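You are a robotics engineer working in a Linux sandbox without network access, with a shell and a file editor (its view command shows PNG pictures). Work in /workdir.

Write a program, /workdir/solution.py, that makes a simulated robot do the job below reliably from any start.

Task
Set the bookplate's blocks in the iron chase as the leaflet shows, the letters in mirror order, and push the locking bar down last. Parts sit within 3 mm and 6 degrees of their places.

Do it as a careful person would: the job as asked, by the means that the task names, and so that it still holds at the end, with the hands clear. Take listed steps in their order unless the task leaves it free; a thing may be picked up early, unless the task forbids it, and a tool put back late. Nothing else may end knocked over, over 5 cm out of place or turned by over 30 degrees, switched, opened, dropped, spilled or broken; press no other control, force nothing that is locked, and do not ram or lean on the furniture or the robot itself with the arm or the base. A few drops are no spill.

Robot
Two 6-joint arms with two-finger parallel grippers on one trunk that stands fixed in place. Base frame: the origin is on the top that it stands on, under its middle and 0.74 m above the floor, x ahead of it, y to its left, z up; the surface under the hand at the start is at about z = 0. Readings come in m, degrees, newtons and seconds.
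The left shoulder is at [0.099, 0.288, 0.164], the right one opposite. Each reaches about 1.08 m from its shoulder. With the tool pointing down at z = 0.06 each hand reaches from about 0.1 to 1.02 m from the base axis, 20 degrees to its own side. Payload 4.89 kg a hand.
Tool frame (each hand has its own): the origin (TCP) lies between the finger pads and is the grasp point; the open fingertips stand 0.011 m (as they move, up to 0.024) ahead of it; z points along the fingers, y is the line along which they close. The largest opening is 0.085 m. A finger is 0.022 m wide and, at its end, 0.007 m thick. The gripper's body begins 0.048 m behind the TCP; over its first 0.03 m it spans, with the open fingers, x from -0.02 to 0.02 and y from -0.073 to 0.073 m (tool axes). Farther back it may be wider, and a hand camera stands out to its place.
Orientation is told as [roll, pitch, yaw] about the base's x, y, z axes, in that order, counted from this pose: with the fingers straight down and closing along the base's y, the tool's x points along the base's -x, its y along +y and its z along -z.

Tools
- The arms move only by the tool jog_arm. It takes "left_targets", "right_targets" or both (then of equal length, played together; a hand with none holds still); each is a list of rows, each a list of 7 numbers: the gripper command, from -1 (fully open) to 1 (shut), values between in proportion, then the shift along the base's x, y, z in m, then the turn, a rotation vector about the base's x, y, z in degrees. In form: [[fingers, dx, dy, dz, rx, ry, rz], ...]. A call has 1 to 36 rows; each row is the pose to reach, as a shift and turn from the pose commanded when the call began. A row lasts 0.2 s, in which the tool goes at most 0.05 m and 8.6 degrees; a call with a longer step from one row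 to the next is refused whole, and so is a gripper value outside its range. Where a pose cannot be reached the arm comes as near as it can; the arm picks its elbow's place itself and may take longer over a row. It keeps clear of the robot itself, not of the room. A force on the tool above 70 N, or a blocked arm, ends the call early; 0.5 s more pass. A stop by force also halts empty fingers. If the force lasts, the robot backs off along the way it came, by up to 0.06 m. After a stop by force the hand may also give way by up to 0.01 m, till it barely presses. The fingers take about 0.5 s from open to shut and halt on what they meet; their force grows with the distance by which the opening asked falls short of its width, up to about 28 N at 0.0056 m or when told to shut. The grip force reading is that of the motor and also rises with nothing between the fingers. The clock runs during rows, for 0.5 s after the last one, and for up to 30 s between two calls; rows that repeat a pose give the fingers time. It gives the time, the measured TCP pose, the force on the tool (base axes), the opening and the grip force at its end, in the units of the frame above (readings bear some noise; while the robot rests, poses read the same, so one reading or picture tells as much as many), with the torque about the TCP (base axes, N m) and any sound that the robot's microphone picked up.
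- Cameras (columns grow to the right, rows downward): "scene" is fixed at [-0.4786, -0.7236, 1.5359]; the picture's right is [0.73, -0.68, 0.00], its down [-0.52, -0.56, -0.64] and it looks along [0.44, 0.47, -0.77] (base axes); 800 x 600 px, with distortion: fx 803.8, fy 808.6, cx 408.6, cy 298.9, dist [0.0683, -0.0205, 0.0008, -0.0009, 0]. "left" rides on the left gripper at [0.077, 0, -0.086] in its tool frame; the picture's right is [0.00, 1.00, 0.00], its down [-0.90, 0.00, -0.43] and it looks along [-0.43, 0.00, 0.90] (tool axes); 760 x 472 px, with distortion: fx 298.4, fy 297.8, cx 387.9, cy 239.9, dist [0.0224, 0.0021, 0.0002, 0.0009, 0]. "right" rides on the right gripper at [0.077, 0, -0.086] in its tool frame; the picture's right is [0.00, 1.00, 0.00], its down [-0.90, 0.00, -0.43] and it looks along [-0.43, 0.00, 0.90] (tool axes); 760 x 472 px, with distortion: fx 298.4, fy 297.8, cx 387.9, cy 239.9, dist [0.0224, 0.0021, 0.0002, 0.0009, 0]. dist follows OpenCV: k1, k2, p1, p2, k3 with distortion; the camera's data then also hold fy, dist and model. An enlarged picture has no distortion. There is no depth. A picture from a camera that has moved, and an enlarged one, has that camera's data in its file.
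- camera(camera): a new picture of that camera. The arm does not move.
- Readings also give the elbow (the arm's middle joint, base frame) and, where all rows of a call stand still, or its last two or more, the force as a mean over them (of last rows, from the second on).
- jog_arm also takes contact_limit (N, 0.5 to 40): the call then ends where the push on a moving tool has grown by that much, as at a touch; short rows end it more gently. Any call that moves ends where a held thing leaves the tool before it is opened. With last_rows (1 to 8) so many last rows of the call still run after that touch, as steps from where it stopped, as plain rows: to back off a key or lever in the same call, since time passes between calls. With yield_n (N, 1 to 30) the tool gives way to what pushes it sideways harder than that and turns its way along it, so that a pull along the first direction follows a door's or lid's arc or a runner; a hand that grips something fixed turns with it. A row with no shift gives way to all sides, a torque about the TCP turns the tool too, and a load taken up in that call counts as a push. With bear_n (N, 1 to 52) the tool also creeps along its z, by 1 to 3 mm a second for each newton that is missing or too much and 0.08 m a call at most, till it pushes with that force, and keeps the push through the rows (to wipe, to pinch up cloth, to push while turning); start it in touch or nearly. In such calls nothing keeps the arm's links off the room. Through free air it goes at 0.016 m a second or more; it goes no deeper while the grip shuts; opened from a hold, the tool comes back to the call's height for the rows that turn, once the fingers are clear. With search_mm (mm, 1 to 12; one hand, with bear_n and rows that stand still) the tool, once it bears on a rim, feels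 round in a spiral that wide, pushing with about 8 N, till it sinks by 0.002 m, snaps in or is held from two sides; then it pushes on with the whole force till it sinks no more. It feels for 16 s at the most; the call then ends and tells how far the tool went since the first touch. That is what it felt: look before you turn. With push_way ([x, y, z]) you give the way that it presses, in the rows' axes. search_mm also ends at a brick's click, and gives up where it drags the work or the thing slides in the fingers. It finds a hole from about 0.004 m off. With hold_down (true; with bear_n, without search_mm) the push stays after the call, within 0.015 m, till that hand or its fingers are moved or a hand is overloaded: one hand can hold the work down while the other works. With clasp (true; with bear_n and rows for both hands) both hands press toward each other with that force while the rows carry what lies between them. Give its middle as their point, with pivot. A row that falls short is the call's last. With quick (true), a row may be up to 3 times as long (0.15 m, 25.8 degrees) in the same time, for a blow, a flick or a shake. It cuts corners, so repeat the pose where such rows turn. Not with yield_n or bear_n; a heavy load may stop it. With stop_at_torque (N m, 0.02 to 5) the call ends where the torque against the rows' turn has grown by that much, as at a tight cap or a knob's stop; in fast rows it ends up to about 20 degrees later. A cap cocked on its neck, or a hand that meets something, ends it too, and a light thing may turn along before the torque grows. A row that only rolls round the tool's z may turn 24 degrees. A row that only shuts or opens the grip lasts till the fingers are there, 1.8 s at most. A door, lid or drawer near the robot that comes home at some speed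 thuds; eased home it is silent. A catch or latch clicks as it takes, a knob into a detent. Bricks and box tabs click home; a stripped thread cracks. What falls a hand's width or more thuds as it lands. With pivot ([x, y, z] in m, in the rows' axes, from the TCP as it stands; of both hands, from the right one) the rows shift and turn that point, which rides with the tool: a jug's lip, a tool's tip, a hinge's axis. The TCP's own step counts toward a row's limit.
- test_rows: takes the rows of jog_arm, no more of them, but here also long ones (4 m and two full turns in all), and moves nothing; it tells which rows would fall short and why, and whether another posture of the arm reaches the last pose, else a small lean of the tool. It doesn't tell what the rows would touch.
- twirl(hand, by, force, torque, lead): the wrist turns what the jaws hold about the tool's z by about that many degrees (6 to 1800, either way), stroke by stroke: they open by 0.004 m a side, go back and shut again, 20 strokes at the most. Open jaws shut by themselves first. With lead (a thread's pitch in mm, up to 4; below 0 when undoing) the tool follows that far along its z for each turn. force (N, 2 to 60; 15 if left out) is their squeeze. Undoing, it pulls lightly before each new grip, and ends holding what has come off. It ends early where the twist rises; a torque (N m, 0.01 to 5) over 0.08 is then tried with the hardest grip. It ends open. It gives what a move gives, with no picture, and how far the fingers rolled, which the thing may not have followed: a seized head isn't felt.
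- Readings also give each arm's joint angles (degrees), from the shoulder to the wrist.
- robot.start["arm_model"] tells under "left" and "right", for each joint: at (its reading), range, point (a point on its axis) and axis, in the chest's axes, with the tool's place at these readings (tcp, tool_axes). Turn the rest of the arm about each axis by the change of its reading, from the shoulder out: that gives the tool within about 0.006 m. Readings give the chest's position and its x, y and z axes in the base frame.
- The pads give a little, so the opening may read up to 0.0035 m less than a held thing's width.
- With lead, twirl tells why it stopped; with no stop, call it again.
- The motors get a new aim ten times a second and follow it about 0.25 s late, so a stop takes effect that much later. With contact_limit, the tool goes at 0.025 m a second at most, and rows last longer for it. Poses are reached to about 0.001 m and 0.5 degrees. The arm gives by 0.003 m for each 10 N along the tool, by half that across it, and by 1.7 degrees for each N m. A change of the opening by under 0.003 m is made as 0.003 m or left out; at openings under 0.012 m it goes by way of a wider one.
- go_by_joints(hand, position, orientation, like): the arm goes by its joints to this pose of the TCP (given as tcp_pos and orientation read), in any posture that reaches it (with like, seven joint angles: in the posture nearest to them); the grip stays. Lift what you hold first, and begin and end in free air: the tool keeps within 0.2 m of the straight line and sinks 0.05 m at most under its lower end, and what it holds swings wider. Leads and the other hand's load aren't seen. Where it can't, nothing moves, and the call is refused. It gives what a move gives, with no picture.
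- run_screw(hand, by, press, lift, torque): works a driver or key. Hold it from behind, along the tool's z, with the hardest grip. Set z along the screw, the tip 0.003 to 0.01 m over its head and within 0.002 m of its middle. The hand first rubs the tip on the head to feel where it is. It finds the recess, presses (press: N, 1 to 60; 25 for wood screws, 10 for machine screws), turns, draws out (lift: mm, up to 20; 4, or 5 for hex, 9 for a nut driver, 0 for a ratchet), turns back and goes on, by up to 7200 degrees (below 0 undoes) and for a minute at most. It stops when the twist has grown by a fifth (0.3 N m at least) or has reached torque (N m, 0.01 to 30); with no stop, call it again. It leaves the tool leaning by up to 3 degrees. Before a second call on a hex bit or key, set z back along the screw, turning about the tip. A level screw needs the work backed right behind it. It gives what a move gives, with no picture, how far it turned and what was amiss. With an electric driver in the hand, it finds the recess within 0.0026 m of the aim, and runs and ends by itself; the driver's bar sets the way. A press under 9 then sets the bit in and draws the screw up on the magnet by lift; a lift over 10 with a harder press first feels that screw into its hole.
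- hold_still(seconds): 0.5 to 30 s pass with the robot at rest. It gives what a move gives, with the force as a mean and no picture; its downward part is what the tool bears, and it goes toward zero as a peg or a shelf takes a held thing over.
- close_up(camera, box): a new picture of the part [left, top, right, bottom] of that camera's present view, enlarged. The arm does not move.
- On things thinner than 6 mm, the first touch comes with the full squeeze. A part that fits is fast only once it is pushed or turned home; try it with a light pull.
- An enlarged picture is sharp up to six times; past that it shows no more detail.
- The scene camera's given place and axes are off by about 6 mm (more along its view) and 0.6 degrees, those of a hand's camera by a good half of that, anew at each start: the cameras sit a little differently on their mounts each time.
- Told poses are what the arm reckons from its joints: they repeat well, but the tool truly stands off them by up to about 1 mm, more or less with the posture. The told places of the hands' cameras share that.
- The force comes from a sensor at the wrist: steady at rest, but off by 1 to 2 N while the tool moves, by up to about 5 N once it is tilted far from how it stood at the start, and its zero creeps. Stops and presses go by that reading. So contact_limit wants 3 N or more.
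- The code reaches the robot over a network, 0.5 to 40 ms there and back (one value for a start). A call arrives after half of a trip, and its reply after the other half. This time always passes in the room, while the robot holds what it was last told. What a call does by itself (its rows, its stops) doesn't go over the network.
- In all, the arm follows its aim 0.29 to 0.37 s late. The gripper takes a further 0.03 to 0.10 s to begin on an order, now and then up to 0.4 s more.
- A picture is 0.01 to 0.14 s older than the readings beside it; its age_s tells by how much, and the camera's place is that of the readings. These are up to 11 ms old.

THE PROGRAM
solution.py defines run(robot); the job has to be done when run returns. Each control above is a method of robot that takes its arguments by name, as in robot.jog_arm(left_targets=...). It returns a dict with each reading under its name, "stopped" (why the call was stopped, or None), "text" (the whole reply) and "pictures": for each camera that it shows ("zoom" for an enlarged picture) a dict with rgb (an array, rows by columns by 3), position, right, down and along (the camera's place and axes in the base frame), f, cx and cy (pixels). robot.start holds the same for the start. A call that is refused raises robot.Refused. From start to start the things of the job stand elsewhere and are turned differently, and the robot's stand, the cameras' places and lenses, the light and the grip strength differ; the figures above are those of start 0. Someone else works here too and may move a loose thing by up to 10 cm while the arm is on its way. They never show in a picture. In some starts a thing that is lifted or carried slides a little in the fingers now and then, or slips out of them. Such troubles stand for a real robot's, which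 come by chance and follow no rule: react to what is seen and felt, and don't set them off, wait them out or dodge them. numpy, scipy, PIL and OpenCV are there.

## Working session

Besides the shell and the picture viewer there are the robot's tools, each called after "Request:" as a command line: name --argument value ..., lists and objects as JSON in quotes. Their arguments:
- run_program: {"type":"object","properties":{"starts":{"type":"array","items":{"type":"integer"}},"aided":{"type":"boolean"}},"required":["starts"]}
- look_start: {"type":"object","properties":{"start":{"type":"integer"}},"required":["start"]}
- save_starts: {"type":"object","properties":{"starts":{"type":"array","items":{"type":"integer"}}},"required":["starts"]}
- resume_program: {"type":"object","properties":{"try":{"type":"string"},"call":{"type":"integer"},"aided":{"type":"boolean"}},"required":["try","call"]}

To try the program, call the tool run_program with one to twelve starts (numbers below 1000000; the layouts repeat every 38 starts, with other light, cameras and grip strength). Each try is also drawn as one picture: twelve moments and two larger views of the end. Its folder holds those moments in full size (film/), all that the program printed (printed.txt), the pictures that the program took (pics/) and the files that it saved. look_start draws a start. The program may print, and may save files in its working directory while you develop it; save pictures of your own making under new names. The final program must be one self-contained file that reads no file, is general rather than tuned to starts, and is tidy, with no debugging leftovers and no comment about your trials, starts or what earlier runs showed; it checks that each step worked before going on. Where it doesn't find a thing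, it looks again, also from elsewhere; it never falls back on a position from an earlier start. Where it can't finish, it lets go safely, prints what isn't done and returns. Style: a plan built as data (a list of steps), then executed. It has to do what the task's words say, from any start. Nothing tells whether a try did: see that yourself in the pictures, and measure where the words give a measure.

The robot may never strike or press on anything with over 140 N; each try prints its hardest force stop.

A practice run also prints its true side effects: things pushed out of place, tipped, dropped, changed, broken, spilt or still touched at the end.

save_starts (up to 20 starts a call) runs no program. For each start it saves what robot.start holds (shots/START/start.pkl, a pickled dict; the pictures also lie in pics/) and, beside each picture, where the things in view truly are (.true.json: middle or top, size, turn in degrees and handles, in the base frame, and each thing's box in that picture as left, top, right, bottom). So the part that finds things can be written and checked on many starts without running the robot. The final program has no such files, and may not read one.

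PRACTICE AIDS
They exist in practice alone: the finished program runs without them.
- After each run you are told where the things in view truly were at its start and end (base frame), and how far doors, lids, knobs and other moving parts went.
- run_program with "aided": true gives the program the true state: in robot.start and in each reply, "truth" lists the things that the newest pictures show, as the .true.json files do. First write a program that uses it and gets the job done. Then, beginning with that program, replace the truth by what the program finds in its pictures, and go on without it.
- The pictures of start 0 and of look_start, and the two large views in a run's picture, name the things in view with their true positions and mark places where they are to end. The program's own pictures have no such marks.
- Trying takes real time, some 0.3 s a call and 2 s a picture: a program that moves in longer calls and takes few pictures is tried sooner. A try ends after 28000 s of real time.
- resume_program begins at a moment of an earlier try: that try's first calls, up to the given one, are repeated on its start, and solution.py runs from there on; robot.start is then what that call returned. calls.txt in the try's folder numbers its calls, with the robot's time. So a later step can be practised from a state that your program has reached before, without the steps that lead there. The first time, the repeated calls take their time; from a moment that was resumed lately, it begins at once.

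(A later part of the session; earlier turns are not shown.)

```bash
cd /workdir && cat src/e_shapes.py src/f_find.py
```

```text
# ----------------------------------------------------------------------------------------------
# Shapes of the parts
# ----------------------------------------------------------------------------------------------

PALE, BROWN, BLACK, RED = 1, 2, 3, 4  # colours of surfaces; 0 is the background

# Reliefs as they look from above, in 0.1 mm about the block's middle. "/" begins a hole.
GLYPHS = {
    "E": "-62,140 -68,122 -70,60 -66,50 -46,44 -44,-14 -48,-58 -60,-32 -76,-32 -80,-36 -74,-136 "
         "-70,-140 76,-140 84,-128 84,-118 76,-108 60,-104 52,-88 52,90 60,104 74,106 82,114 "
         "82,136 76,140 / 6,-18 10,-22 12,-100 4,-106 -26,-104 -40,-92 -48,-78 -48,-60 -40,-64 "
         "-26,-64 -12,-24 -4,-18 / -22,102 6,104 10,100 12,28 8,22 -4,22 -12,28 -18,38 -24,68 "
         "-40,72 -34,90",
    "X": "-94,140 -98,136 -96,110 -90,104 -76,102 -64,88 -40,50 -22,8 -72,-88 -84,-102 -102,-110 "
         "-102,-136 -96,-140 -10,-140 -6,-134 -6,-110 -20,-104 -24,-94 0,-48 8,-42 38,-92 34,-102 "
         "18,-106 14,-128 18,-138 100,-138 106,-130 104,-110 70,-90 24,-6 24,4 70,90 80,102 "
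         "102,110 104,136 94,140 10,140 6,134 4,114 10,106 22,102 22,96 6,64 -6,50 -18,62 -34,94 "
         "-30,102 -20,104 -14,112 -16,138 -22,142",
    "L": "68,144 -4,144 -16,138 -16,110 4,104 12,94 12,-90 -4,-102 -32,-96 -44,-80 -54,-36 -60,-28 "
         "-74,-32 -78,-44 -74,-56 -72,-132 -68,-140 64,-142 74,-136 74,-108 48,-94 48,90 58,106 "
         "70,106 74,110 76,132 74,140",
    "I": "-38,140 -46,134 -46,112 -28,102 -20,88 -18,-66 -22,-96 -26,-102 -46,-110 -48,-130 "
         "-46,-136 -38,-140 38,-140 46,-134 46,-112 28,-102 20,-88 18,66 22,96 26,102 46,110 "
         "48,130 46,136 38,140",
    "B": "-26,140 -58,122 -72,90 -72,48 -56,12 -74,-4 -88,-32 -90,-68 -80,-106 -52,-132 -32,-140 "
         "80,-140 86,-136 88,-112 80,-106 64,-102 56,-92 58,86 60,96 68,104 88,110 88,136 82,140 / "
         "-12,-12 12,-16 14,-22 12,-96 8,-102 -4,-104 -18,-102 -40,-84 -44,-74 -40,-30 -32,-20 / "
         "-8,104 8,104 14,96 10,26 -14,28 -24,36 -30,48 -28,88 -18,100",
    "R": "-24,136 -50,118 -58,106 -64,84 -64,42 -58,24 -42,0 -54,-30 -62,-78 -70,-94 -80,-90 "
         "-88,-92 -96,-102 -98,-112 -86,-130 -68,-140 -54,-142 -42,-136 -24,-104 -18,-54 -10,-28 "
         "4,-20 18,-20 24,-28 24,-92 6,-106 6,-132 14,-136 94,-136 98,-128 96,-106 74,-98 68,-90 "
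         "64,10 66,94 74,104 96,110 96,134 90,140 -4,140 / -6,102 18,104 22,100 24,24 18,20 -6,22 "
         "-18,32 -22,44 -24,80 -18,94",
    "S": "-54,140 -60,128 -56,44 -38,44 -26,88 -16,100 -4,106 12,106 22,98 28,84 28,66 10,42 "
         "-34,16 -58,-14 -68,-44 -68,-70 -60,-98 -46,-124 -22,-138 12,-138 36,-126 44,-128 50,-136 "
         "62,-136 66,-130 66,-38 62,-26 50,-26 44,-30 36,-76 26,-94 12,-104 -8,-106 -26,-90 "
         "-30,-58 -16,-36 34,-8 54,20 64,68 58,104 44,126 24,140 -8,140 -32,130 -42,140",}
HALF_FERN = ("6,-204 6,-176 10,-166 72,-154 104,-142 196,-92 106,-106 56,-126 8,-148 8,-110 60,-98 "
             "128,-76 200,-32 100,-48 8,-90 8,-52 54,-42 104,-26 188,22 104,10 10,-30 10,10 46,16 "
             "104,34 162,72 94,66 10,28 8,66 64,78 92,92 124,118 64,114 10,90 8,122 46,132 76,160 "
             "48,164 14,154 14,194 4,210")
PETAL = "40,96 38,136 32,168 20,188 0,196 -20,188 -32,168 -38,136"


def outlines(text):
    return [np.array([pair.split(",") for pair in loop.split()], float) * 0.1 * MM
            for loop in text.split("/")]


def circle(radius):
    angles = np.linspace(0, 2 * math.pi, 16, endpoint=False)
    return radius * np.c_[np.cos(angles), np.sin(angles)]


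def rectangle(half_x, half_y):
    return np.array([[-1, -1], [1, -1], [1, 1], [-1, 1]]) * [half_x, half_y]


def at_height(points, z):
    return np.c_[points, np.full(len(points), z)]


def fill(canvas, loops, colour):
    cv2.fillPoly(canvas, [np.int32(np.round(loop * 16)) for loop in loops], colour, shift=4)


@dataclass
class Crest:
    """A prism on top of a block, from low to high over its body."""
    loops: list
    low: float
    high: float
    colour: int


class Block:
    """A wooden box with a relief or a knob. Its frame lies in the middle of the box."""

    ROUNDING = 0.6 * MM

    def __init__(self, name, size, colour, crests=(), two_way=False):
        self.name, self.colour, self.crests, self.two_way = name, colour, crests, two_way
        self.half = np.array(size) * MM / 2
        self.corners = self.half * [[i, j, k] for i in (-1, 1) for j in (-1, 1) for k in (-1, 1)]
        self.top = self.half[2] + max([0] + [crest.high for crest in crests])
        self.radius = float(np.linalg.norm([*self.half[:2], self.top]))
        self.spacing = max(1.6 * MM, self.radius / 22)
        self.colours = sorted({colour} | {crest.colour for crest in crests})
        self.rims = [self.rim(crest) for crest in crests if crest.colour != colour]

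    def face(self):
        """Its top alone, which is all that shows of it between its neighbours."""
        return Block(self.name, (*self.half[:2] * 2 / MM, 1.2), self.colour, self.crests)

    def rim(self, crest):
        """Edge points round the foot of an inked relief; `out` leads into the ink."""
        starts = np.concatenate(crest.loops)
        ends = np.concatenate([np.roll(loop, -1, axis=0) for loop in crest.loops])
        outs = (ends - starts)[:, ::-1] * [1, -1]
        outs /= np.linalg.norm(outs, axis=1, keepdims=True)
        for k, probe in enumerate((starts + ends) / 2 + outs * 0.02 * MM):
            around = sum(cv2.pointPolygonTest(np.float32(loop / MM), tuple(probe / MM), False) > 0
                         for loop in crest.loops)
            outs[k] *= 1 if around % 2 else -1
        long = np.linalg.norm(ends - starts, axis=1) > 0.9 * MM
        return Edges.between(at_height(starts[long], self.half[2]), at_height(ends[long], self.half[2]),
                             at_height(outs[long], 0), YELLOW, self.spacing), crest.high

    def paint(self, canvas, project, eye):
        """Paints its colours as seen from eye. project takes its own points to the canvas."""
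        def paint_body():
            fill(canvas, [cv2.convexHull(np.float32(project(self.corners)))[:, 0]], self.colour)

        if eye[2] > self.half[2]:
            paint_body()
        for crest in self.crests:
            ends = np.cumsum([len(loop) for loop in crest.loops])[:-1]
            points = np.concatenate(crest.loops)
            low, high = (project(at_height(points, self.half[2] + z)) for z in (crest.low, crest.high))
            layers = 2 + int(np.linalg.norm(high[0] - low[0]) / 1.5)
            for share in np.linspace(0, 1, min(layers, 12)):
                fill(canvas, np.split(low + share * (high - low), ends), crest.colour)
        if eye[2] <= self.half[2]:
            paint_body()

    def silhouette(self, eye):
        starts, ends, outs = [], [], []
        for k, along in enumerate(np.eye(3)):
            i, j = (k + 1) % 3, (k + 2) % 3
            for a, b in ((-1, -1), (-1, 1), (1, -1), (1, 1)):
                if (a * eye[i] > self.half[i]) != (b * eye[j] > self.half[j]):
                    corner = a * np.eye(3)[i] + b * np.eye(3)[j]
                    middle = corner * (self.half - self.ROUNDING)
                    out = unit(np.cross(along, eye - middle))
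                    out *= np.sign(out @ corner)
                    middle = middle + out * self.ROUNDING
                    starts.append(middle - along * self.half[k])
                    ends.append(middle + along * self.half[k])
                    outs.append(out)
        return Edges.between(starts, ends, outs, WARM, self.spacing, 1 * MM)

    def edges(self, eye):
        """The points where, seen from eye, its wood borders on something else."""
        edges = self.silhouette(eye)
        for rim, high in self.rims if eye[2] > self.top else ():
            hidden = np.sum((eye - rim.points) * rim.out, axis=1) > 0
            edges += Edges(rim.points + np.outer(hidden, Z * high), rim.along, rim.out, rim.tint)
        size = 300
        sight = unit(eye)
        right = unit(np.cross(sight, [0.6, 0.7, 0.1]))
        axes = np.array([right, np.cross(sight, right)]).T * size / (2.4 * self.radius)

        def project(points):
            rays = points - eye
            return rays @ axes * (np.linalg.norm(eye) / -(rays @ sight))[:, None] + size / 2

        canvas = np.zeros((size, size), np.uint8)
        self.paint(canvas, project, eye)
        at = project(edges.points)
        across = (project(edges.points + edges.along * MM) - at)[:, ::-1] * [1, -1]
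        across *= np.sign(np.sum(across * (project(edges.points + edges.out * MM) - at), axis=1))[:, None]
        across *= max(2.2, 0.7 * MM * size / (2.4 * self.radius)) / (np.linalg.norm(across, axis=1, keepdims=True) + 1e-9)
        inside, outside = (canvas[tuple(np.int32(np.clip(np.round(p), 0, size - 1)).T[::-1])]
                           for p in (at - across, at + across))
        return edges[(inside == self.colour) & (outside != self.colour)]


def inked(name, size, loops, ink, two_way=False):
    return Block(name, (*size, 20), PALE, [Crest(loops, 0, 3 * MM, ink)], two_way)


def make_blocks():
    widths = {"E": 19.05, "X": 23.7, "L": 17.65, "I": 12.1, "B": 20.45, "R": 22.0, "S": 16.1}
    blocks = [inked(name, (width, 34), outlines(GLYPHS[name]), BLACK, two_way=name == "I")
              for name, width in widths.items()]
    half = outlines(HALF_FERN)[0]
    fern = [np.r_[half, half[::-1] * [-1, 1]], rectangle(26.7 * MM, 23.7 * MM),
            rectangle(25.4 * MM, 22.3 * MM)]
    petals = np.concatenate([outlines(PETAL)[0] @ turn(Z, 45 * k)[:2, :2].T for k in range(8)])
    knob = [Crest([circle(5 * MM)], 0, 13 * MM, PALE), Crest([circle(8 * MM)], 13 * MM, 26 * MM, PALE)]
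    blocks += [inked("fern", (58, 52), fern, BLACK),
               inked("flower", (49.3, 52), [petals, circle(3.1 * MM)], RED, two_way=True),
               Block("space", (13.7, 34, 20), BROWN, two_way=True),
               Block("strip", (157, 14, 14), BROWN, two_way=True),
               Block("bar", (157, 20, 14), PALE, knob, two_way=True)]
    return {block.name: block for block in blocks}


BLOCKS = make_blocks()


# ----------------------------------------------------------------------------------------------
# Recognising parts
# ----------------------------------------------------------------------------------------------

def tones(rgb):
    """Brightness, two hues, and how much like wood and like felt each pixel looks."""
    red, green, blue = np.moveaxis(cv2.GaussianBlur(rgb, (0, 0), 1.0), 2, 0)
    light = red + green + blue + 30
    warm, yellow = (red - blue) / light, (green - blue) / light
    wood = ramp(warm * (1 + 2 * ramp(light, 550, 750)), 0.07, 0.14)
    return light, warm, yellow, wood, ramp(yellow - 0.55 * warm, 0.02, 0.05)


def colour_evidence(rgb):
    """How well each pixel fits PALE, BROWN, BLACK and RED, from -1 to 1."""
    light, warm, yellow, wood, felt = tones(rgb)
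    ruddy = ramp(0.46 * warm - yellow, 0.05, 0.08)
    brown = ramp(0.46 * warm - yellow, -0.005, 0.015)
    return np.dstack([wood * (2 - 1.2 * brown - 0.8 * ruddy) - 1,
                      wood * (0.9 + 1.1 * brown - 2 * ruddy) - 1,
                      (1 + ramp(light, 300, 200)) * (1 - np.maximum(wood, felt)) - 1,
                      2 * wood * ruddy - 1]).astype(np.float32)


@dataclass(eq=False)
class Part:
    """A block at a place. score is the area (mm²) of the pictures that it explains."""
    block: Block
    pose: Pose
    score: float = 0.0
    fit: float = 0.0    # the share of its edges that was found
    likeness: float = 0.0  # how well its colours agree, up to 1
    flat: bool = False
    snags: int = 0      # how often no grip was found for it

    @property
    def corners(self):
        return self.pose(self.block.corners)

    @property
    def upright(self):
        return self.pose.tilt < 40

    @property
    def certain(self):
        return self.flat and self.likeness > 0.65

    @property
    def up(self):
        """Which of its own directions points up."""
        k = np.abs(self.pose.R[2]).argmax()
        return np.eye(3)[k] * np.sign(self.pose.R[2, k])

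    def same_reading(self, other):
        """Whether both tell the same block, turned the same way."""
        turns = [0, 180] if self.block.two_way else [0]
        return self.block is other.block and any(
            (self.pose @ Pose(R=turn(Z, t))).degrees_to(other.pose) < 25 for t in turns)


class Patch:
    """The colour evidence of a view round a point, at a chosen pitch."""

    def __init__(self, view, centre, reach, pitch, known=()):
        zoom = 1 / (pitch * view.scale(centre))
        self.eye, self.area, half = view.pose.p, (pitch / MM) ** 2, round(reach / pitch)
        warp = np.c_[np.eye(2) * zoom, half - view.project(centre) * zoom]
        lens = np.array([[view.f, 0, view.centre[0]], [0, view.f, view.centre[1]], [0, 0, 1]])
        inverse = view.pose.inv()
        self.matrix = np.r_[warp, [Z]] @ lens @ np.c_[inverse.R, inverse.p]
        smooth = cv2.blur(view.evidence, (2 * int(0.5 / zoom) + 1,) * 2)
        grid = np.stack(np.meshgrid(*[np.linspace(0, 2 * half, 24)] * 2), -1)
        rays = np.dstack([((grid - warp[:, 2]) / zoom - view.centre) / view.f, np.ones((24, 24))])
        seen = view.sees(view.pose(rays * inverse(centre)[2]))
        self.seen = cv2.resize(np.float32(seen), (2 * half + 1,) * 2) > 0.6
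        self.evidence = cv2.warpAffine(smooth, warp, self.seen.shape) * self.seen[..., None]
        plain = self.evidence.copy()
        explained = np.dstack([plain[:, :, :2].max(axis=2)] * 2 + [plain[:, :, 2:]])
        for part in known:  # where a known part shows, only what it doesn't explain counts
            if view.frames(part.pose.p, -300):
                canvas = self.painted(part.block, part.pose)
                rows, columns = np.nonzero(canvas)
                surplus = plain[rows, columns] - explained[rows, columns, canvas[rows, columns] - 1, None]
                self.evidence[rows, columns] = np.minimum(self.evidence[rows, columns], surplus / 2)

    def project(self, points, pose=Pose()):
        at = points @ (self.matrix[:, :3] @ pose.R).T + self.matrix @ np.r_[pose.p, 1]
        return at[..., :2] / at[..., 2:]

    def painted(self, block, pose):
        canvas = np.zeros(self.evidence.shape[:2], np.uint8)
        block.paint(canvas, lambda points: self.project(points, pose), pose.inv()(self.eye))
        return canvas

    def score(self, block, pose):
        canvas = self.painted(block, pose)
        return self.area * sum(self.evidence[:, :, c - 1][canvas == c].sum() for c in block.colours)

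    def likeness(self, block, pose):
        painted = self.painted(block, pose) > 0
        return self.score(block, pose) / self.area / max(1, 0.3 * painted.sum(), painted[self.seen].sum())

    def scores(self, block, poses, shifts):
        """A table of scores for several poses, each moved by several shifts in whole pixels."""
        margin = np.abs(shifts).max()
        canvases = np.array([self.painted(block, pose)[margin:-margin, margin:-margin] for pose in poses])
        total = 0
        for c in block.colours:
            windows = np.lib.stride_tricks.sliding_window_view(self.evidence[:, :, c - 1], canvases.shape[1:])
            used = np.any(canvases == c, axis=0)
            windows = windows[shifts[:, 1] + margin, shifts[:, 0] + margin][:, used]
            total = total + np.float32(canvases[:, used] == c) @ windows.T
        return self.area * total


def restings(block):
    """The ways a block may lie: its axes, the height of its middle, and its period in yaw."""
    ups = [Z, X, Y] + ([] if block.two_way else [-X, -Y]) + ([-Z] if block.crests else [])
    for up in ups:
        height = block.top if up[2] < 0 else np.abs(up) @ block.half
        if height < 2.9 * block.half[up == 0].min() and not (block.name == "strip" and up[1]):
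            axes = turn(X, 90 - 90 * up[2]) if up[2] else turn(np.cross(up, Z), 90)
            yield axes, height, 180 if not block.crests or block.two_way and up[2] else 360
    if block.rims:
        for axis in [X, Y] + ([] if block.two_way else [-X, -Y]):
            yield turn(axis, min(20, 0.55 / block.radius)), block.half[2], 360


def guesses(block, views, spot, play, known, level):
    """The best placements of a block near a spot and about a level, from a coarse search."""
    pitch = min(2.2 * MM, block.radius / 19)
    middle = np.array([spot[0], spot[1], level + 0.01])
    patches = [Patch(view, middle, 1.1 * block.radius + 1.3 * play + 8 * MM, pitch, known)
               for view in views]
    steps = np.arange(-play, play + 1e-6, pitch)
    offsets = np.array([(x, y, z) for x in steps for y in steps for z in (-4 * MM, 0, 4 * MM)])
    rings = [[Pose([spot[0], spot[1], level + height], turn(Z, yaw) @ axes)
              for yaw in np.linspace(0, period, round(period * block.radius / 0.32), endpoint=False)]
             for axes, height, period in restings(block)]
    table = np.mean([patch.scores(block, sum(rings, []), np.int32(np.round(
        patch.project(middle + offsets) - patch.project(middle)))) for patch in patches], axis=0)
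    found = []
    for ring, rows in zip(rings, np.split(table, np.cumsum([len(ring) for ring in rings]))):
        best = rows.max(axis=1)
        for k in np.flatnonzero((best >= np.roll(best, 1)) & (best >= np.roll(best, -1))):
            found.append((Part(block, ring[k].shifted(offsets[rows[k].argmax()]), best[k]), patches))
    return found


def climb(part, patches):
    """Shifts and tilts a part about its top for as long as its score grows."""
    def score(pose):
        return np.mean([patch.score(part.block, pose) for patch in patches])

    pose, best = part.pose, score(part.pose)
    for shift in (1.5 * MM, 0.8 * MM):
        for _ in range(4):
            before = best
            for axis in np.r_[np.eye(3), -np.eye(3)]:
                top = Z * (pose(part.block.corners)[:, 2].max() - pose.p[2])
                spin = turn(axis, math.degrees(shift / part.block.radius) * (1 if axis[2] else 2))
                for moved in (pose.shifted(axis * shift), Pose(pose.p + top - spin @ top, spin @ pose.R)):
                    value = score(moved)
                    if value > best:
                        pose, best = moved, value
            if best == before:
                break
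    return Part(part.block, pose, best)


def fitted(block, pose, views, known=(), leeway=FREE):
    """Fits a block to the edges, and scores it finely."""
    pose, fit = fit_pose(block, pose, views, np.array([1.5, 1, 0.7, 0.5, 0.4]) * MM, leeway)
    patches = [Patch(view, pose.p, 1.1 * block.radius, block.radius / 100, known) for view in views]
    score = np.mean([patch.score(block, pose) for patch in patches])
    likeness = np.mean([patch.likeness(block, pose) for patch in patches])
    sunk = max(0.0, -pose(block.corners)[:, 2].min() - 2 * MM)
    return Part(block, pose, score * (1 + 0.25 * fit) * (1 - 20 * sunk), fit, likeness)


def levelled(part, grounds):
    """The nearest pose in which the part lies flat, at one of the heights of the ground."""
    axis = np.abs(part.pose.R[2]).argmax()
    up, half = part.pose.R[:, axis] * np.sign(part.pose.R[2, axis]), part.block.half[axis]
    top = part.pose.p + up * half
    ground = min(grounds, key=lambda height: abs(top[2] - 2 * half - height))
    return Pose([*top[:2], ground + half], turning(up, Z) @ part.pose.R)


def sharpen(part, views, known, grounds):
    """The part fitted to the edges: flat, unless a tilt explains the pictures clearly better."""
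    free = fitted(part.block, part.pose, views, known)
    pose = levelled(free, grounds)
    vertical = np.abs(pose.R[2]) > 0.5
    leeway = np.r_[np.where(vertical, 0.3 * MM, 10 * MM), np.where(vertical, 10, 0.01)]
    flat = fitted(part.block, pose, views, known, leeway)
    flat.flat = True
    return flat if flat.score > free.score * (0.88 if part.block.colour == BROWN else 0.95) else free


def distinct(parts, count):
    """The best few of (part, ...) entries, without repeats of one reading."""
    kept = []
    for entry in sorted(parts, key=lambda entry: -entry[0].score):
        if len(kept) < count and not any(entry[0].same_reading(other[0]) for other in kept):
            kept.append(entry)
    return kept


def recognise(views, spot, blocks, play, known, grounds, level):
    """The readings of what lies near a spot, with its underside about a level; the best first."""
    found = [g for block in blocks for g in guesses(block, views, spot, play, known, level)]
    found = (distinct([g for g in found if g[0].upright], 8)
             + distinct([g for g in found if not g[0].upright], 5))
    climbed = distinct([(climb(*guess),) for guess in found], 6)
    return sorted((sharpen(part, views, known, grounds) for part, in climbed), key=lambda part: -part.score)


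def read_face(block, place, views, play):
    """A block where its face shows best round a place; of spots that are as good, at the nearest."""
    face = block.face
    top = place.shifted(Z * (block.half[2] - face.half[2]))
    steps = np.arange(-play, play + 1)
    offsets = np.array(list(itertools.product(steps, steps, (0, 5, 10) if block.rims else (0,))))
    spins = np.arange(-4, 5) * min(3.0, 0.08 / face.radius)
    poses = [top @ Pose(R=turn(Z, spin)) for spin in spins]
    table = 0
    for view in views:
        patch = Patch(view, top.p, 1.1 * face.radius + (1.5 * play + 6) * MM, face.radius / 50)
        shifts = np.int32(np.round(patch.project(top(offsets * MM)) - patch.project(top.p)))
        area = patch.area * np.count_nonzero(patch.painted(face, top))
        table = table + patch.scores(face, poses, shifts) / area / len(views)
    penalty = 0.015 * np.linalg.norm(offsets, axis=1) + 0.005 * np.abs(spins)[:, None]
    k, at = np.unravel_index((table - penalty).argmax(), table.shape)
    return Part(block, place @ Pose(offsets[at] * MM, turn(Z, spins[k])), likeness=table[k, at])
```

```bash
cd /workdir && cat src/i_plan.py src/j_grips.py src/k_handle.py src/x_debug.py src/x_drop.py
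```

```text
# ----------------------------------------------------------------------------------------------
# The plan
# ----------------------------------------------------------------------------------------------

@dataclass(eq=False)
class Step:
    """Something to do with one block at (u, v) in the chase; u runs to the right, v to the head."""
    way: str
    block: Block
    u: float
    v: float

    @property
    def place(self):
        return Pose([self.u, self.v, Chase.FLOOR + self.block.half[2]])

    def __str__(self):
        return f"{self.way} {self.block.name}"


def row(head, *entries):
    """The steps for a row of (way, block) from right to left, under the line v = head (mm)."""
    steps, right = [], Chase.INNER[0] - 0.2 * MM
    for way, name in entries:
        block = BLOCKS[name]
        steps.append(Step(way, block, right - block.half[0], head * MM - block.half[1]))
        right -= 2 * block.half[0] + 0.05 * MM
    return steps


# "slide" a block up to its right neighbour; "drop" the last one of a row into the gap that is left;
# "lay" the strip and push it up; "fit" the bar into its channel; "press" it down.
PLAN = [*row(60.4, ("slide", "flower"), ("slide", "fern"), ("drop", "flower")),
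        *row(8.3, ("lay", "strip")),
        *row(-5.8, ("slide", "E"), ("slide", "X"), ("slide", "space"), ("slide", "L"), ("slide", "I"),
             ("slide", "B"), ("slide", "R"), ("slide", "I"), ("drop", "S")),
        *row(-39.9, ("fit", "bar")),
        *row(-39.9, ("press", "bar"))]


# ----------------------------------------------------------------------------------------------
# Grips
# ----------------------------------------------------------------------------------------------

KNOB = np.array([0, 0, 27 * MM])  # the middle of the head of the bar's knob
KNOB_WIDTH = 16 * MM


@dataclass
class Grip:
    """Where the tool stands in a block's frame, and how wide the block is there."""
    tool: Pose
    width: float
    askew: bool = False  # across corners, so the block may turn as the fingers shut

    @staticmethod
    def at(tips, closing, pointing, width, askew=False):
        axes = np.array([np.cross(closing, pointing), closing, pointing]).T
        return Grip(Pose(tips - pointing * tip_lead(width), axes), width, askew)

    def holds_at(self, gap):
        return (8 * MM if self.askew else self.width - 4 * MM) < gap < self.width + 2 * MM


@dataclass
class Transfer:
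    """A way to lift a part and lay it down with its direction `up` on top."""
    cost: float
    grip: Grip
    up: np.ndarray
    tilt: np.ndarray  # a rest of the turn, left for its weight to finish


def leaning(up, toward, degrees):
    """The direction in which the fingers point when the hand leans to one side."""
    return -up * math.cos(math.radians(degrees)) - toward * math.sin(math.radians(degrees))


def pad_sink(degrees):
    """How far a corner of a leaning fingertip lies under its middle."""
    return PAD_HALF_WIDTH * math.sin(math.radians(abs(degrees)))


def setting_grips(block):
    """Grips with which the fingers stay clear of the walls and of what is set already."""
    x, y, z = block.half
    if block.name == "bar":
        return [Grip.at(KNOB - Z * 5 * MM, closing, -Z, KNOB_WIDTH) for closing in (X, -X)]
    depth = {0: 9 * MM, 1: 8 * MM, 2: 5.5 * MM}[family_of(block)]
    aside = min(0, x - 1.5 * MM - PAD_HALF_WIDTH)
    return [Grip.at(np.array([aside, 0, z - depth]), closing, -Z, 2 * y) for closing in (Y, -Y)]


def shifts(part):
    """Transfers that leave a part on the face that it lies on."""
    block, up = part.block, part.up
    relief = Z * (block.top - block.half[2]) / 2 * bool(block.rims)
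    half = block.half + relief
    for grip in setting_grips(block) if part.upright else ():
        yield Transfer(40, grip, up, np.eye(3))
    for axis, skew, lean, lift in itertools.product(
            [axis for axis in np.eye(3) if not axis @ up], (0, 17, -17, 34, -34),
            (0, 15, -15, 30, -30, 45, -45), (0, 5 * MM)):
        closing = turn(up, skew) @ axis
        side, width = np.cross(up, closing), 2 * np.abs(closing) @ half
        pointing = leaning(up, side, lean)
        tips = relief * (1 - np.abs(up)) + up * (
            lift + max(-5 * MM, 3 * MM + pad_sink(lean) - np.abs(up) @ block.half))
        holds = []
        if width < 0.07 and not (skew and block.radius > 0.05):
            slides = {"strip": (0, 25, -25, 50, -50), "bar": (25, -25, 50, -50)}.get(block.name, (0,))
            holds += [(abs(slide) / 3 + abs(skew), tips + side * slide * MM, width, bool(skew))
                      for slide in slides]
        if block.name == "bar" and part.upright and not lift:
            holds.append((0, KNOB + pointing * 5 * MM, KNOB_WIDTH, False))
        for cost, tips, width, askew in holds:
            cost += abs(lean) / 2 + lift / MM + width / MM / 10 + 10 * (closing @ relief != 0)
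            for sense in (1, -1):
                yield Transfer(cost, Grip.at(tips, closing * sense, pointing, width, askew), up, np.eye(3))


def rightings(part):
    """Transfers that give a fallen part a quarter turn toward standing upright."""
    block, up = part.block, part.up
    by_knob = block.name == "bar"
    for axis in (X, Y) if not part.upright else ():
        width = KNOB_WIDTH if by_knob else 2 * axis @ block.half
        if axis @ up or width > 0.07 or by_knob and (axis[1] or up[2]):
            continue
        side = np.cross(up, axis)
        goals = [Z] if block.crests and not up[2] else [side, -side]
        for goal, lean, rest, lift, sense in itertools.product(
                goals, (0, 15, 30, 42, 57), (0, 9, 17), (0, 5 * MM), (1, -1)):
            tips = up * (lift + max(-5 * MM, 3 * MM + pad_sink(lean) - np.abs(up) @ block.half))
            tips += KNOB if by_knob else goal * max(
                0, 4 * MM + pad_sink(90 - lean - rest) - np.abs(goal) @ block.half)
            yield Transfer(abs(lean - 25) / 2 + rest + lift / MM,
                           Grip.at(tips, axis * sense, leaning(up, goal, lean), width), goal,
                           turn(np.cross(up, goal), rest))


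# ----------------------------------------------------------------------------------------------
# Lifting parts and laying them down
# ----------------------------------------------------------------------------------------------

HOVER = 35 * MM


@dataclass
class Hold:
    """A block in a hand. seat is its pose in the tool's frame."""
    arm: Arm
    block: Block
    grip: Grip
    seat: Pose

    @property
    def pose(self):
        return self.arm.pose @ self.seat

    @property
    def load(self):
        return block_balls(self.block, self.seat)


class Handler(Bench):
    """Finds parts, lifts them and lays them down."""

    def __init__(self, robot):
        super().__init__(robot)
        self.hold = None
        self.upsets = 0  # how often the present step has gone wrong
        self.dice = np.random.default_rng(0)

    def whim(self):
        """A random addition to a cost, so that a way that has failed isn't chosen for ever."""
        return self.dice.uniform(0, max(0, self.upsets - 1))

    def find(self, block):
        """The part that is the block, or a fallen one that may turn out to be it."""
        family = family_of(block)
        for _ in range(4):
            for part in [part for part in self.loose if not part.score]:
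                self.loose.remove(part)
                self.inspect(part.pose.p, part.block.radius, [family_of(part.block)])
            matches = [part for part in self.loose if part.block is block
                       or not part.upright and family_of(part.block) == family]
            if matches:
                return min(matches, key=lambda part: (part.snags, not part.upright, part.block is not block))
            if family not in self.lacking():
                self.loose = [part for part in self.loose if family_of(part.block) != family]
            self.take_stock(self.survey())
        raise Trouble(f"the {block.name} block is not to be found")

    # -- picking up -----------------------------------------------------------------------------

    def approach(self, arm, tool, width, solids):
        """An opening with which the fingers can come down to a grip, and the joint angles there."""
        margin = -0.7 * MM if self.in_chase(tool.p) else 2 * MM
        if (np.linalg.norm((tool([0, 0, -0.24]) - arm.chain.base)[:2]) < 0.22
                or self.room(carried(tool, np.r_[gripper_balls(width), CAMERA_BALLS]), solids) < margin - 0.5 * MM):
            return None, None
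        q, poses = arm.chain.solve(tool), [tool.shifted(Z * up) for up in (0, 10 * MM, 20 * MM)]
        for opening in width + np.array([18, 12, 8]) * MM if q is not None else ():
            if opening < FULL_OPENING and self.free(arm, poses, [q] * 3, opening, solids, margin):
                return opening, q
        return None, None

    def way_down(self, arm, tool, opening):
        self.use(arm)
        arm.fingers = 1 - 2 * opening / FULL_OPENING
        return self.way_to(arm, tool.shifted(Z * HOVER), beyond=[tool])

    def confirm(self, arm, part):
        """Looks from just above whether a part still lies as it did."""
        vertical = np.abs(part.up) > 0.5
        leeway = np.r_[np.where(vertical, 0.5 * MM, 5 * MM), np.where(vertical, 10, 1)]
        view = self.snap(arm, part.pose.p, 2.8 * part.block.radius)
        seen = fitted(part.block, part.pose, [view], leeway=leeway)
        off = part.pose.inv() @ seen.pose
        debug('hover', part.block.name, off.p / MM, np.degrees(rotvec(off.R)), 'fit %.2f like %.2f/%.2f' % (seen.fit, seen.likeness, part.likeness))
        if (seen.likeness < 0.5 * part.likeness or seen.fit < 0.15
                or np.linalg.norm((seen.pose.p - part.pose.p)[:2]) > 4 * MM):
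            keep('hover_' + part.block.name, view, part.block, seen.pose)
            raise Trouble(f"the {part.block.name} block no longer lies where it did")

    def pick(self, arm, part, grip, legs):
        tool = part.pose @ grip.tool
        self.follow(arm, legs)
        self.loose.remove(part)
        self.confirm(arm, part)
        touched = arm.feel(tool, 3 * MM, limit=5)
        if touched:
            if arm.pose.p[2] - tool.p[2] > 3 * MM:
                raise Trouble(f"the fingers met something on their way to the {part.block.name} block")
            arm.move(arm.pose.shifted(Z * 1 * MM))
        arm.open_to(0)
        debug('gripped', part.block.name, 'gap %.1f of %.1f' % (arm.gap / MM, grip.width / MM), arm.force)
        if not grip.holds_at(arm.gap):
            raise Trouble(f"the fingers missed the {part.block.name} block")
        self.hold = Hold(arm, part.block, grip, arm.pose.inv() @ part.pose if touched else grip.tool.inv())
        self.draw_out()
        arm.rise(20 * MM)

    def draw_out(self):
        """Moves the held block from under an arm's collar, where it would catch when lifted."""
        arm, points = self.hold.arm, self.hold.arm.pose(self.hold.load[:, :3])
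        if self.collar_room(points) > 6 * MM:
            return
        lift = Z * np.clip(COLLAR_HEIGHTS[0] - 7 * MM - points[:, 2].max(), 0, 9 * MM)
        outward = heading(self.hold.pose.p - self.arms_for(self.hold.pose.p)[0].chain.base)
        balls, solids = carried(arm.pose, np.r_[gripper_balls(arm.gap), self.hold.load]), self.solids()
        ways = [lift + compass(outward + aside) * far for far in np.arange(4, 50, 4) * MM
                for aside in (0, 25, -25, 50, -50)]
        ways = [way for way in ways if self.collar_room(points + way) > 6 * MM]
        way = max(ways, key=lambda way: min(0.0, self.room(balls + np.r_[way, 0], solids)), default=lift)
        debug('draw out', way / MM)
        start = arm.pose
        arm.play([start.shifted(lift)] + arm.line(start.shifted(lift), start.shifted(way), 3 * MM),
                 contact_limit=8)

    # -- laying down ----------------------------------------------------------------------------

    def let_go(self, by):
        arm, self.hold = self.hold.arm, None
        arm.open_to(arm.gap + by)
        arm.rise(HOVER)

    def clearings(self, near, solids):
        """Free places on the table and on the boards, as (x, y, height), the best first."""
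        spots = np.stack(np.meshgrid(np.arange(0.14, 0.47, 0.02), np.arange(-0.5, 0.51, 0.02), [0.0]),
                         -1).reshape(-1, 3)
        edge = np.full(len(spots), 1.0)
        for board in self.boards:
            spots[board.covers(spots), 2] = BOARD_HEIGHT
            beyond = np.abs(board.pose.inv()(spots))[:, :2] - board.half[:2]
            edge = np.minimum(edge, np.abs(beyond.max(axis=1)))
        things = [solid for solid in solids if all(solid is not board for board in self.boards)]
        space = np.min([solid.distance(spots + Z * 5 * MM) for solid in things], axis=0)
        reach = np.min([np.linalg.norm(spots - arm.chain.base, axis=1) for arm in self.arms], axis=0)
        good = (edge > 25 * MM) & (space > 36 * MM) & (reach > 0.2) & (self.leaflet.distance(spots) > 0.08)
        cost = (np.linalg.norm(spots - near, axis=1) - 6 * np.minimum(space, 0.07)
                - 3 * np.minimum(edge, 0.04) + 0.2 * (reach < 0.29))
        return spots[good][np.argsort(cost[good])]

    def handy(self, part, solids):
        """Whether a part that lay so could be taken up for its next move."""
        grips = setting_grips(part.block) if part.upright else [
            way.grip for way in rightings(part) if 15 < way.cost < 17 or way.cost < 3]
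        return any(self.approach(arm, part.pose @ grip.tool, grip.width, solids)[0]
                   for arm in self.arms for grip in grips)

    def landings(self, arm, block, transfer, start, solids):
        """Poses on free places in which a block can be let go."""
        grip, axes = transfer.grip, turning(transfer.up, Z) @ transfer.tilt
        lying = Pose(-Z * (block.corners @ axes[2]).min(), axes)
        hand = np.r_[gripper_balls(grip.width + 16 * MM), gripper_balls(grip.width), CAMERA_BALLS]
        if self.room(carried(lying @ grip.tool, hand), []) < 2 * MM:
            return
        footprint = lying(block_balls(block, Pose())[:, :3]) * [1, 1, 0]
        halo = footprint + np.sign(footprint) * 10 * MM + Z * 3 * MM
        now = heading((start.R @ (axes @ grip.tool.R).T)[:, 0])
        for spot in self.clearings(start.p * [1, 1, 0], solids)[:160:2]:
            for spin in (0, 45, -45, 90, -90, 135, -135, 180):
                place = Pose(spot, turn(Z, now + spin))
                pose, tool = place @ lying, place @ lying @ grip.tool
                if (np.linalg.norm((tool([0, 0, -0.24]) - arm.chain.base)[:2]) < 0.27
                        or spot[2] > 0 and not any(board.covers(place(footprint * 0.8)).all() for board in self.boards)
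                        or self.room(np.c_[place(halo), np.zeros(len(halo))], solids) < 2.5 * MM
                        or self.room(carried(tool, hand), solids) < 2 * MM):
                    continue
                q = arm.chain.solve(tool)
                if (q is not None and self.free(arm, [tool], [q], grip.width, solids, 2 * MM)
                        and self.handy(Part(block, Pose(pose.p, pose.R @ transfer.tilt.T)), solids)):
                    yield pose

    def put_down(self, transfer):
        """Lays the held block on a free place."""
        arm, block = self.hold.arm, self.hold.block
        for pose in itertools.islice(self.landings(arm, block, transfer, arm.pose, self.solids()), 20):
            tool = pose @ transfer.grip.tool
            legs = self.way_to(arm, tool.shifted(Z * 20 * MM), self.hold.load, beyond=[tool])
            if legs:
                self.follow(arm, legs)
                touched = arm.feel(tool.shifted(-Z * 8 * MM), 1.5 * MM)
                debug('put down', block.name, pose.p / MM, touched, (arm.pose.p - tool.p) / MM)
                self.let_go(16 * MM)
                self.loose.append(Part(block, Pose(pose.p, pose.R @ transfer.tilt.T)))
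                return
        raise Trouble("there is no free place to lay a block on")

    def restage(self, part):
        """Stands a part up, or moves it to where it is easier to take. Returns whether it did."""
        solids = self.solids(but=part)
        for kind in (rightings, shifts):
            options = {arm: [] for arm in self.arms_for(part.pose.p)}
            for transfer, (rank, arm) in itertools.product(kind(part), enumerate(options)):
                tool = part.pose @ transfer.grip.tool
                opening, q = self.approach(arm, tool, transfer.grip.width, solids)
                if opening:
                    tight = max(0, 45 - self.elbow_room(arm, carried(tool, gripper_balls(opening)), q) / MM)
                    cost = (transfer.cost + 3 * tight + 15 * rank - (opening - transfer.grip.width) / MM
                            + 15 * self.whim())
                    options[arm].append((cost, transfer, tool, opening))
            for arm in sorted(options, key=lambda arm: min([math.inf] + [way[0] for way in options[arm]])):
                for _, transfer, tool, opening in sorted(options[arm], key=lambda way: way[0])[:30]:
                    if next(self.landings(arm, part.block, transfer, tool, solids), None):
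                        legs = self.way_down(arm, tool, opening)
                        if legs:
                            debug('restage', kind.__name__, part.block.name, arm.side, 'lean %.0f' % angle_between(tool.R[:, 2], -Z), transfer.up, 'left %.0f' % angle_between(transfer.tilt @ transfer.up, transfer.up), 'askew', transfer.grip.askew)
                            self.pick(arm, part, transfer.grip, legs)
                            self.put_down(transfer)
                            return True
        return False

    def make_handy(self, part):
        """Restages a part, or else a neighbour that may be in the fingers' way."""
        near = sorted(self.loose, key=lambda other: np.linalg.norm(other.pose.p - part.pose.p))
        for other in near[:3]:
            if (np.linalg.norm(other.pose.p - part.pose.p) < part.block.radius + other.block.radius + 0.05
                    and self.restage(other)):
                return
        part.snags += 1
        raise Trouble(f"the {part.block.name} block can't be gripped where it lies")

    def clear_hands(self):
        """Lays down what is held, and raises the hand."""
        for arm in [arm for arm in self.arms if arm not in self.parked]:
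            if self.hold and self.hold.grip.holds_at(arm.gap):
                arm.rise(max(0.01, 0.04 - arm.pose(self.hold.load[:, :3])[:, 2].min()))
                up = Part(self.hold.block, self.hold.pose).up
                self.put_down(Transfer(0, Grip(self.hold.seat.inv(), arm.gap), up, np.eye(3)))
            else:
                if arm.fingers > 0.99 and arm.gap > 3 * MM:
                    arm.open_to(arm.gap + 8 * MM)
                arm.rise(max(0.0, 0.09 - arm.pose.p[2]))
        self.hold = None


import time as _time, re, sys as _sys, pickle as _pickle
np.set_printoptions(precision=1, suppress=True, linewidth=170)
_CLOCK = {"t": 0.0, "n": 0, "k": 0}
_REC = []
_LAST = []
_print = print
def print(*a, **k):
    if a and str(a[0]).startswith(('All', 'Not done')): _LAST.append(a[0][:40])
    _print(*a, **k)
def debug(*a):
    print('%4d %4.0f' % (_CLOCK["n"], _CLOCK["t"]), *a)
def keep(tag, view, shape=None, pose=None):
    im = view.rgb.astype('uint8').copy()
    m = shape and match_edges(view, shape, pose, 0.0005)
    if m:
        for p, w in zip(view.project(pose(m.points)), m.weights):
            cv2.circle(im, tuple(np.int32(p * 16)), 24, (0, 255, 255) if w > .2 else (255, 0, 0), -1, cv2.LINE_AA, 4)
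    cv2.imwrite('k%04d_%s.jpg' % (_CLOCK["n"], tag), im[:, :, ::-1])
_pr = lambda p: p and (p.p.copy(), p.R.copy())
_snap = Bench.snap
def _rec_snap(self, arm, target, span, *more):
    raw = {}
    pic = arm.picture
    view = _snap(self, arm, target, span, *more)
    stack, f = [], _sys._getframe(1)
    while f: stack.append(f.f_code.co_name); f = f.f_back
    hold = getattr(self, 'hold', None)
    _REC.append(dict(n=_CLOCK['n'], stack=stack, side=arm.side, told=_pr(view.told), f=view.f, centre=view.centre, screens=np.float32(view.screens),
        jpg=cv2.imencode('.jpg', _CLOCK['raw'][:, :, ::-1], [cv2.IMWRITE_JPEG_QUALITY, 96, cv2.IMWRITE_JPEG_SAMPLING_FACTOR, cv2.IMWRITE_JPEG_SAMPLING_FACTOR_444])[1],
        target=np.array(target), span=span, chase=_pr(self.chase), mount=_pr(arm.mount_error), tool=_pr(arm.pose), gap=arm.gap,
        loose=[(p.block.name, _pr(p.pose)) for p in self.loose], placed=[PLAN.index(s) for s in self.done],
        boards=[(_pr(b.pose), b.half) for b in self.boards], leaflet=(_pr(self.leaflet.pose), self.leaflet.half),
        truth=_CLOCK.get('truth'), hold=hold and (hold.block.name, _pr(hold.seat))))
    return view
Bench.snap = _rec_snap
class _Spy:
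    def __init__(s, r): s.r = r; s.start = r.start; s.Refused = r.Refused
    def __getattr__(s, n):
        def call(**k):
            rep = getattr(s.r, n)(**k); _CLOCK["n"] += 1; _CLOCK["t"] = rep.get("time", _CLOCK["t"])
            if n == 'close_up': _CLOCK['truth'] = rep.get('truth'); _CLOCK['raw'] = np.uint8(rep['pictures']['zoom']['rgb'])
            if n == 'jog_arm':
                odd = [l for l in rep['text'].split('\n') if not re.match(r'(time|left_|right_|chest|stopped)', l) and 'joints allow' not in l and l.strip()]
                if odd or rep['stopped'] and 'force on the tool changed' not in rep['stopped']:
                    debug('   reply:', rep['stopped'], '|', ' '.join(odd)[:300], '|', {k: v for k, v in rep.items() if k.endswith(('tcp_pos', 'gap'))})
            return rep
        return call
_run = run
def run(robot):
    import traceback
    t0 = _time.time()
    try: _run(_Spy(robot))
    except Exception: traceback.print_exc(file=_sys.stdout)
    _pickle.dump(_REC, open('rec.pkl', 'wb'))
    debug('END cpu %.0f wall %.0f' % (_time.process_time(), _time.time() - t0))
    print('.' * 2400, 'END calls', _CLOCK['n'], _LAST[-1:])

_insert = Compositor.insert
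_DROP = {}
def _drop_insert(self, step):
    if not _DROP:
        rng = np.random.default_rng(int(abs(self.arms[0].lens['f'] * 1e4)))
        _DROP.update(rng=rng, steps=set(rng.choice(np.arange(1, 14), 4, replace=False)))
    k, rng, arm = PLAN.index(step), _DROP['rng'], self.hold.arm
    if k not in _DROP['steps']:
        return _insert(self, step)
    _DROP['steps'].remove(k)
    for _ in range(30):
        near = PLAN[rng.integers(0, k)]
        at = self.chase([near.u + rng.uniform(-1, 1) * (near.block.half[0] + 0.005), near.v + rng.uniform(-1, 1) * (near.block.half[1] + 0.005), 0])
        tool = Pose(at + Z * (0.042 + rng.uniform(0, 0.015) + step.block.half[2]), turn(Z, rng.uniform(-60, 60)) @ self.hold.pose.R) @ self.hold.seat.inv()
        way = compass(rng.uniform(0, 360)) * rng.uniform(0.005, 0.03)
        legs = self.way_to(arm, tool.shifted(-way * 2), self.hold.load, beyond=[tool.shifted(way * 2)])
        if legs: break
    self.follow(arm, legs)
    rows = arm.rows([tool.shifted(way * j) for j in (-1, 0, 1, 2, 2, 2)])
    for row in rows[arm.side + '_targets'][2:]: row[0] = -1.0
    arm.fingers = -1.0
    arm.read(arm.robot.jog_arm(**rows))
    self.hold = None
    debug('SABOTAGE', step.block.name, self.chase.inv()(at) / MM)
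    raise Trouble('sabotage')
Compositor.insert = _drop_insert
```

```bash
cd /workdir && cat lg; ls runs | tail -20; ./lg 023_start17 | grep -n SABOT; ./lg 023_start17 | wc -l;  ./lg 023_start19 | grep -n SABOT; ./lg 023_start22 | grep -n SABOT; ./lg 023_start46 | grep -n -B6 -A4 blocked | grep -B6 -A4 forearm
```

```text
#!/bin/bash
# lg RUN [from_call] [to_call]
awk -v a=${2:-0} -v b=${3:-99999} '{ if ($1 ~ /^[0-9]+$/) n=$1; if (n>=a && n<=b) print }' runs/$1/printed.txt | grep -v "reply: None | the\|reply: None | \(left\|right\)\|joints allow.*None\|test:\|force on the tool changed\|reply: None" | cut -c1-${W:-150} | grep -v '^ *$'
019_start45
019_start46
019_start47
019_start49
019_start50
019_start51
019_start52
019_start53
019_start54
020_start0
021_start0
022_start4
023_start17
023_start19
023_start22
023_start27
023_start29
023_start4
023_start46
023_start47
31: 193  299 SABOTAGE fern [32.3  7.   0. ]
61: 321  518 SABOTAGE strip [-27.8  43.    0. ]
80: 412  656 SABOTAGE E [-38.3  21.9   0. ]
173: 766 1275 SABOTAGE I [61.4  5.   0. ]
491
35: 234  354 SABOTAGE fern [32.3  7.   0. ]
60: 335  515 SABOTAGE strip [-27.8  43.    0. ]
92: 519  838 SABOTAGE E [-38.3  21.9   0. ]
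190: 980 1762 SABOTAGE I [61.4  5.   0. ]
30: 198  298 SABOTAGE fern [32.3  7.   0. ]
55: 297  451 SABOTAGE strip [-27.8  43.    0. ]
73: 382  580 SABOTAGE E [-38.3  21.9   0. ]
167: 796 1244 SABOTAGE I [61.4  5.   0. ]
74- 399  609 survey chase 0.73 [347.5  27.5   0. ] -81 2 boards 1 cloths
75- 416  646 seen E [494.5  55.    9.6] yaw -36.5 tilt 90.0 flat 1 like 0.88 fit 0.50 score 992 [('S', 93, 933)] 4
76- 422  653 chase [ 0.2 -0.   0.5] -0.01 fit 0.97
77- 423  653 restage rightings E left lean 30 [0. 0. 1.] left 0 askew False
78- 425  658 hover E [-0.  -0.2  0.4] [-0.9 -0.1  0.4] fit 0.83 like 0.73/0.88
79- 427  663 gripped E gap 33.9 of 34.0 [-0.4  0.6  1.2]
80: 434  677    reply: stopped in row 13 (left hand): the arm was blocked (forearm on something outside); the commanded pose is now the measured one | th
81:Trying again: stopped in row 13 (left hand): the arm was blocked (forearm on something outside); the commanded pose is now the measured one
82: 440  686    reply: stopped in row 15 (left hand): the arm was blocked (forearm on something outside); the commanded pose is now the measured one | th
83:Trying again: stopped in row 15 (left hand): the arm was blocked (forearm on something outside); the commanded pose is now the measured one
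84- 446  694 put down E [ 380. -140.   18.] True [-0.   0.1 -0.1]
85- 465  728 survey chase 0.76 [347.5  25.    0. ] -81 2 boards 1 cloths
86- 471  735 chase [ 0.3 -0.5  0.7] 0.06 fit 0.85
87- 477  740 seen E [ 380.1 -139.8   18.6] yaw 166.2 tilt 0.0 flat 1 like 0.75 fit 0.67 score 788 [('B', 0, 549)] 2
```

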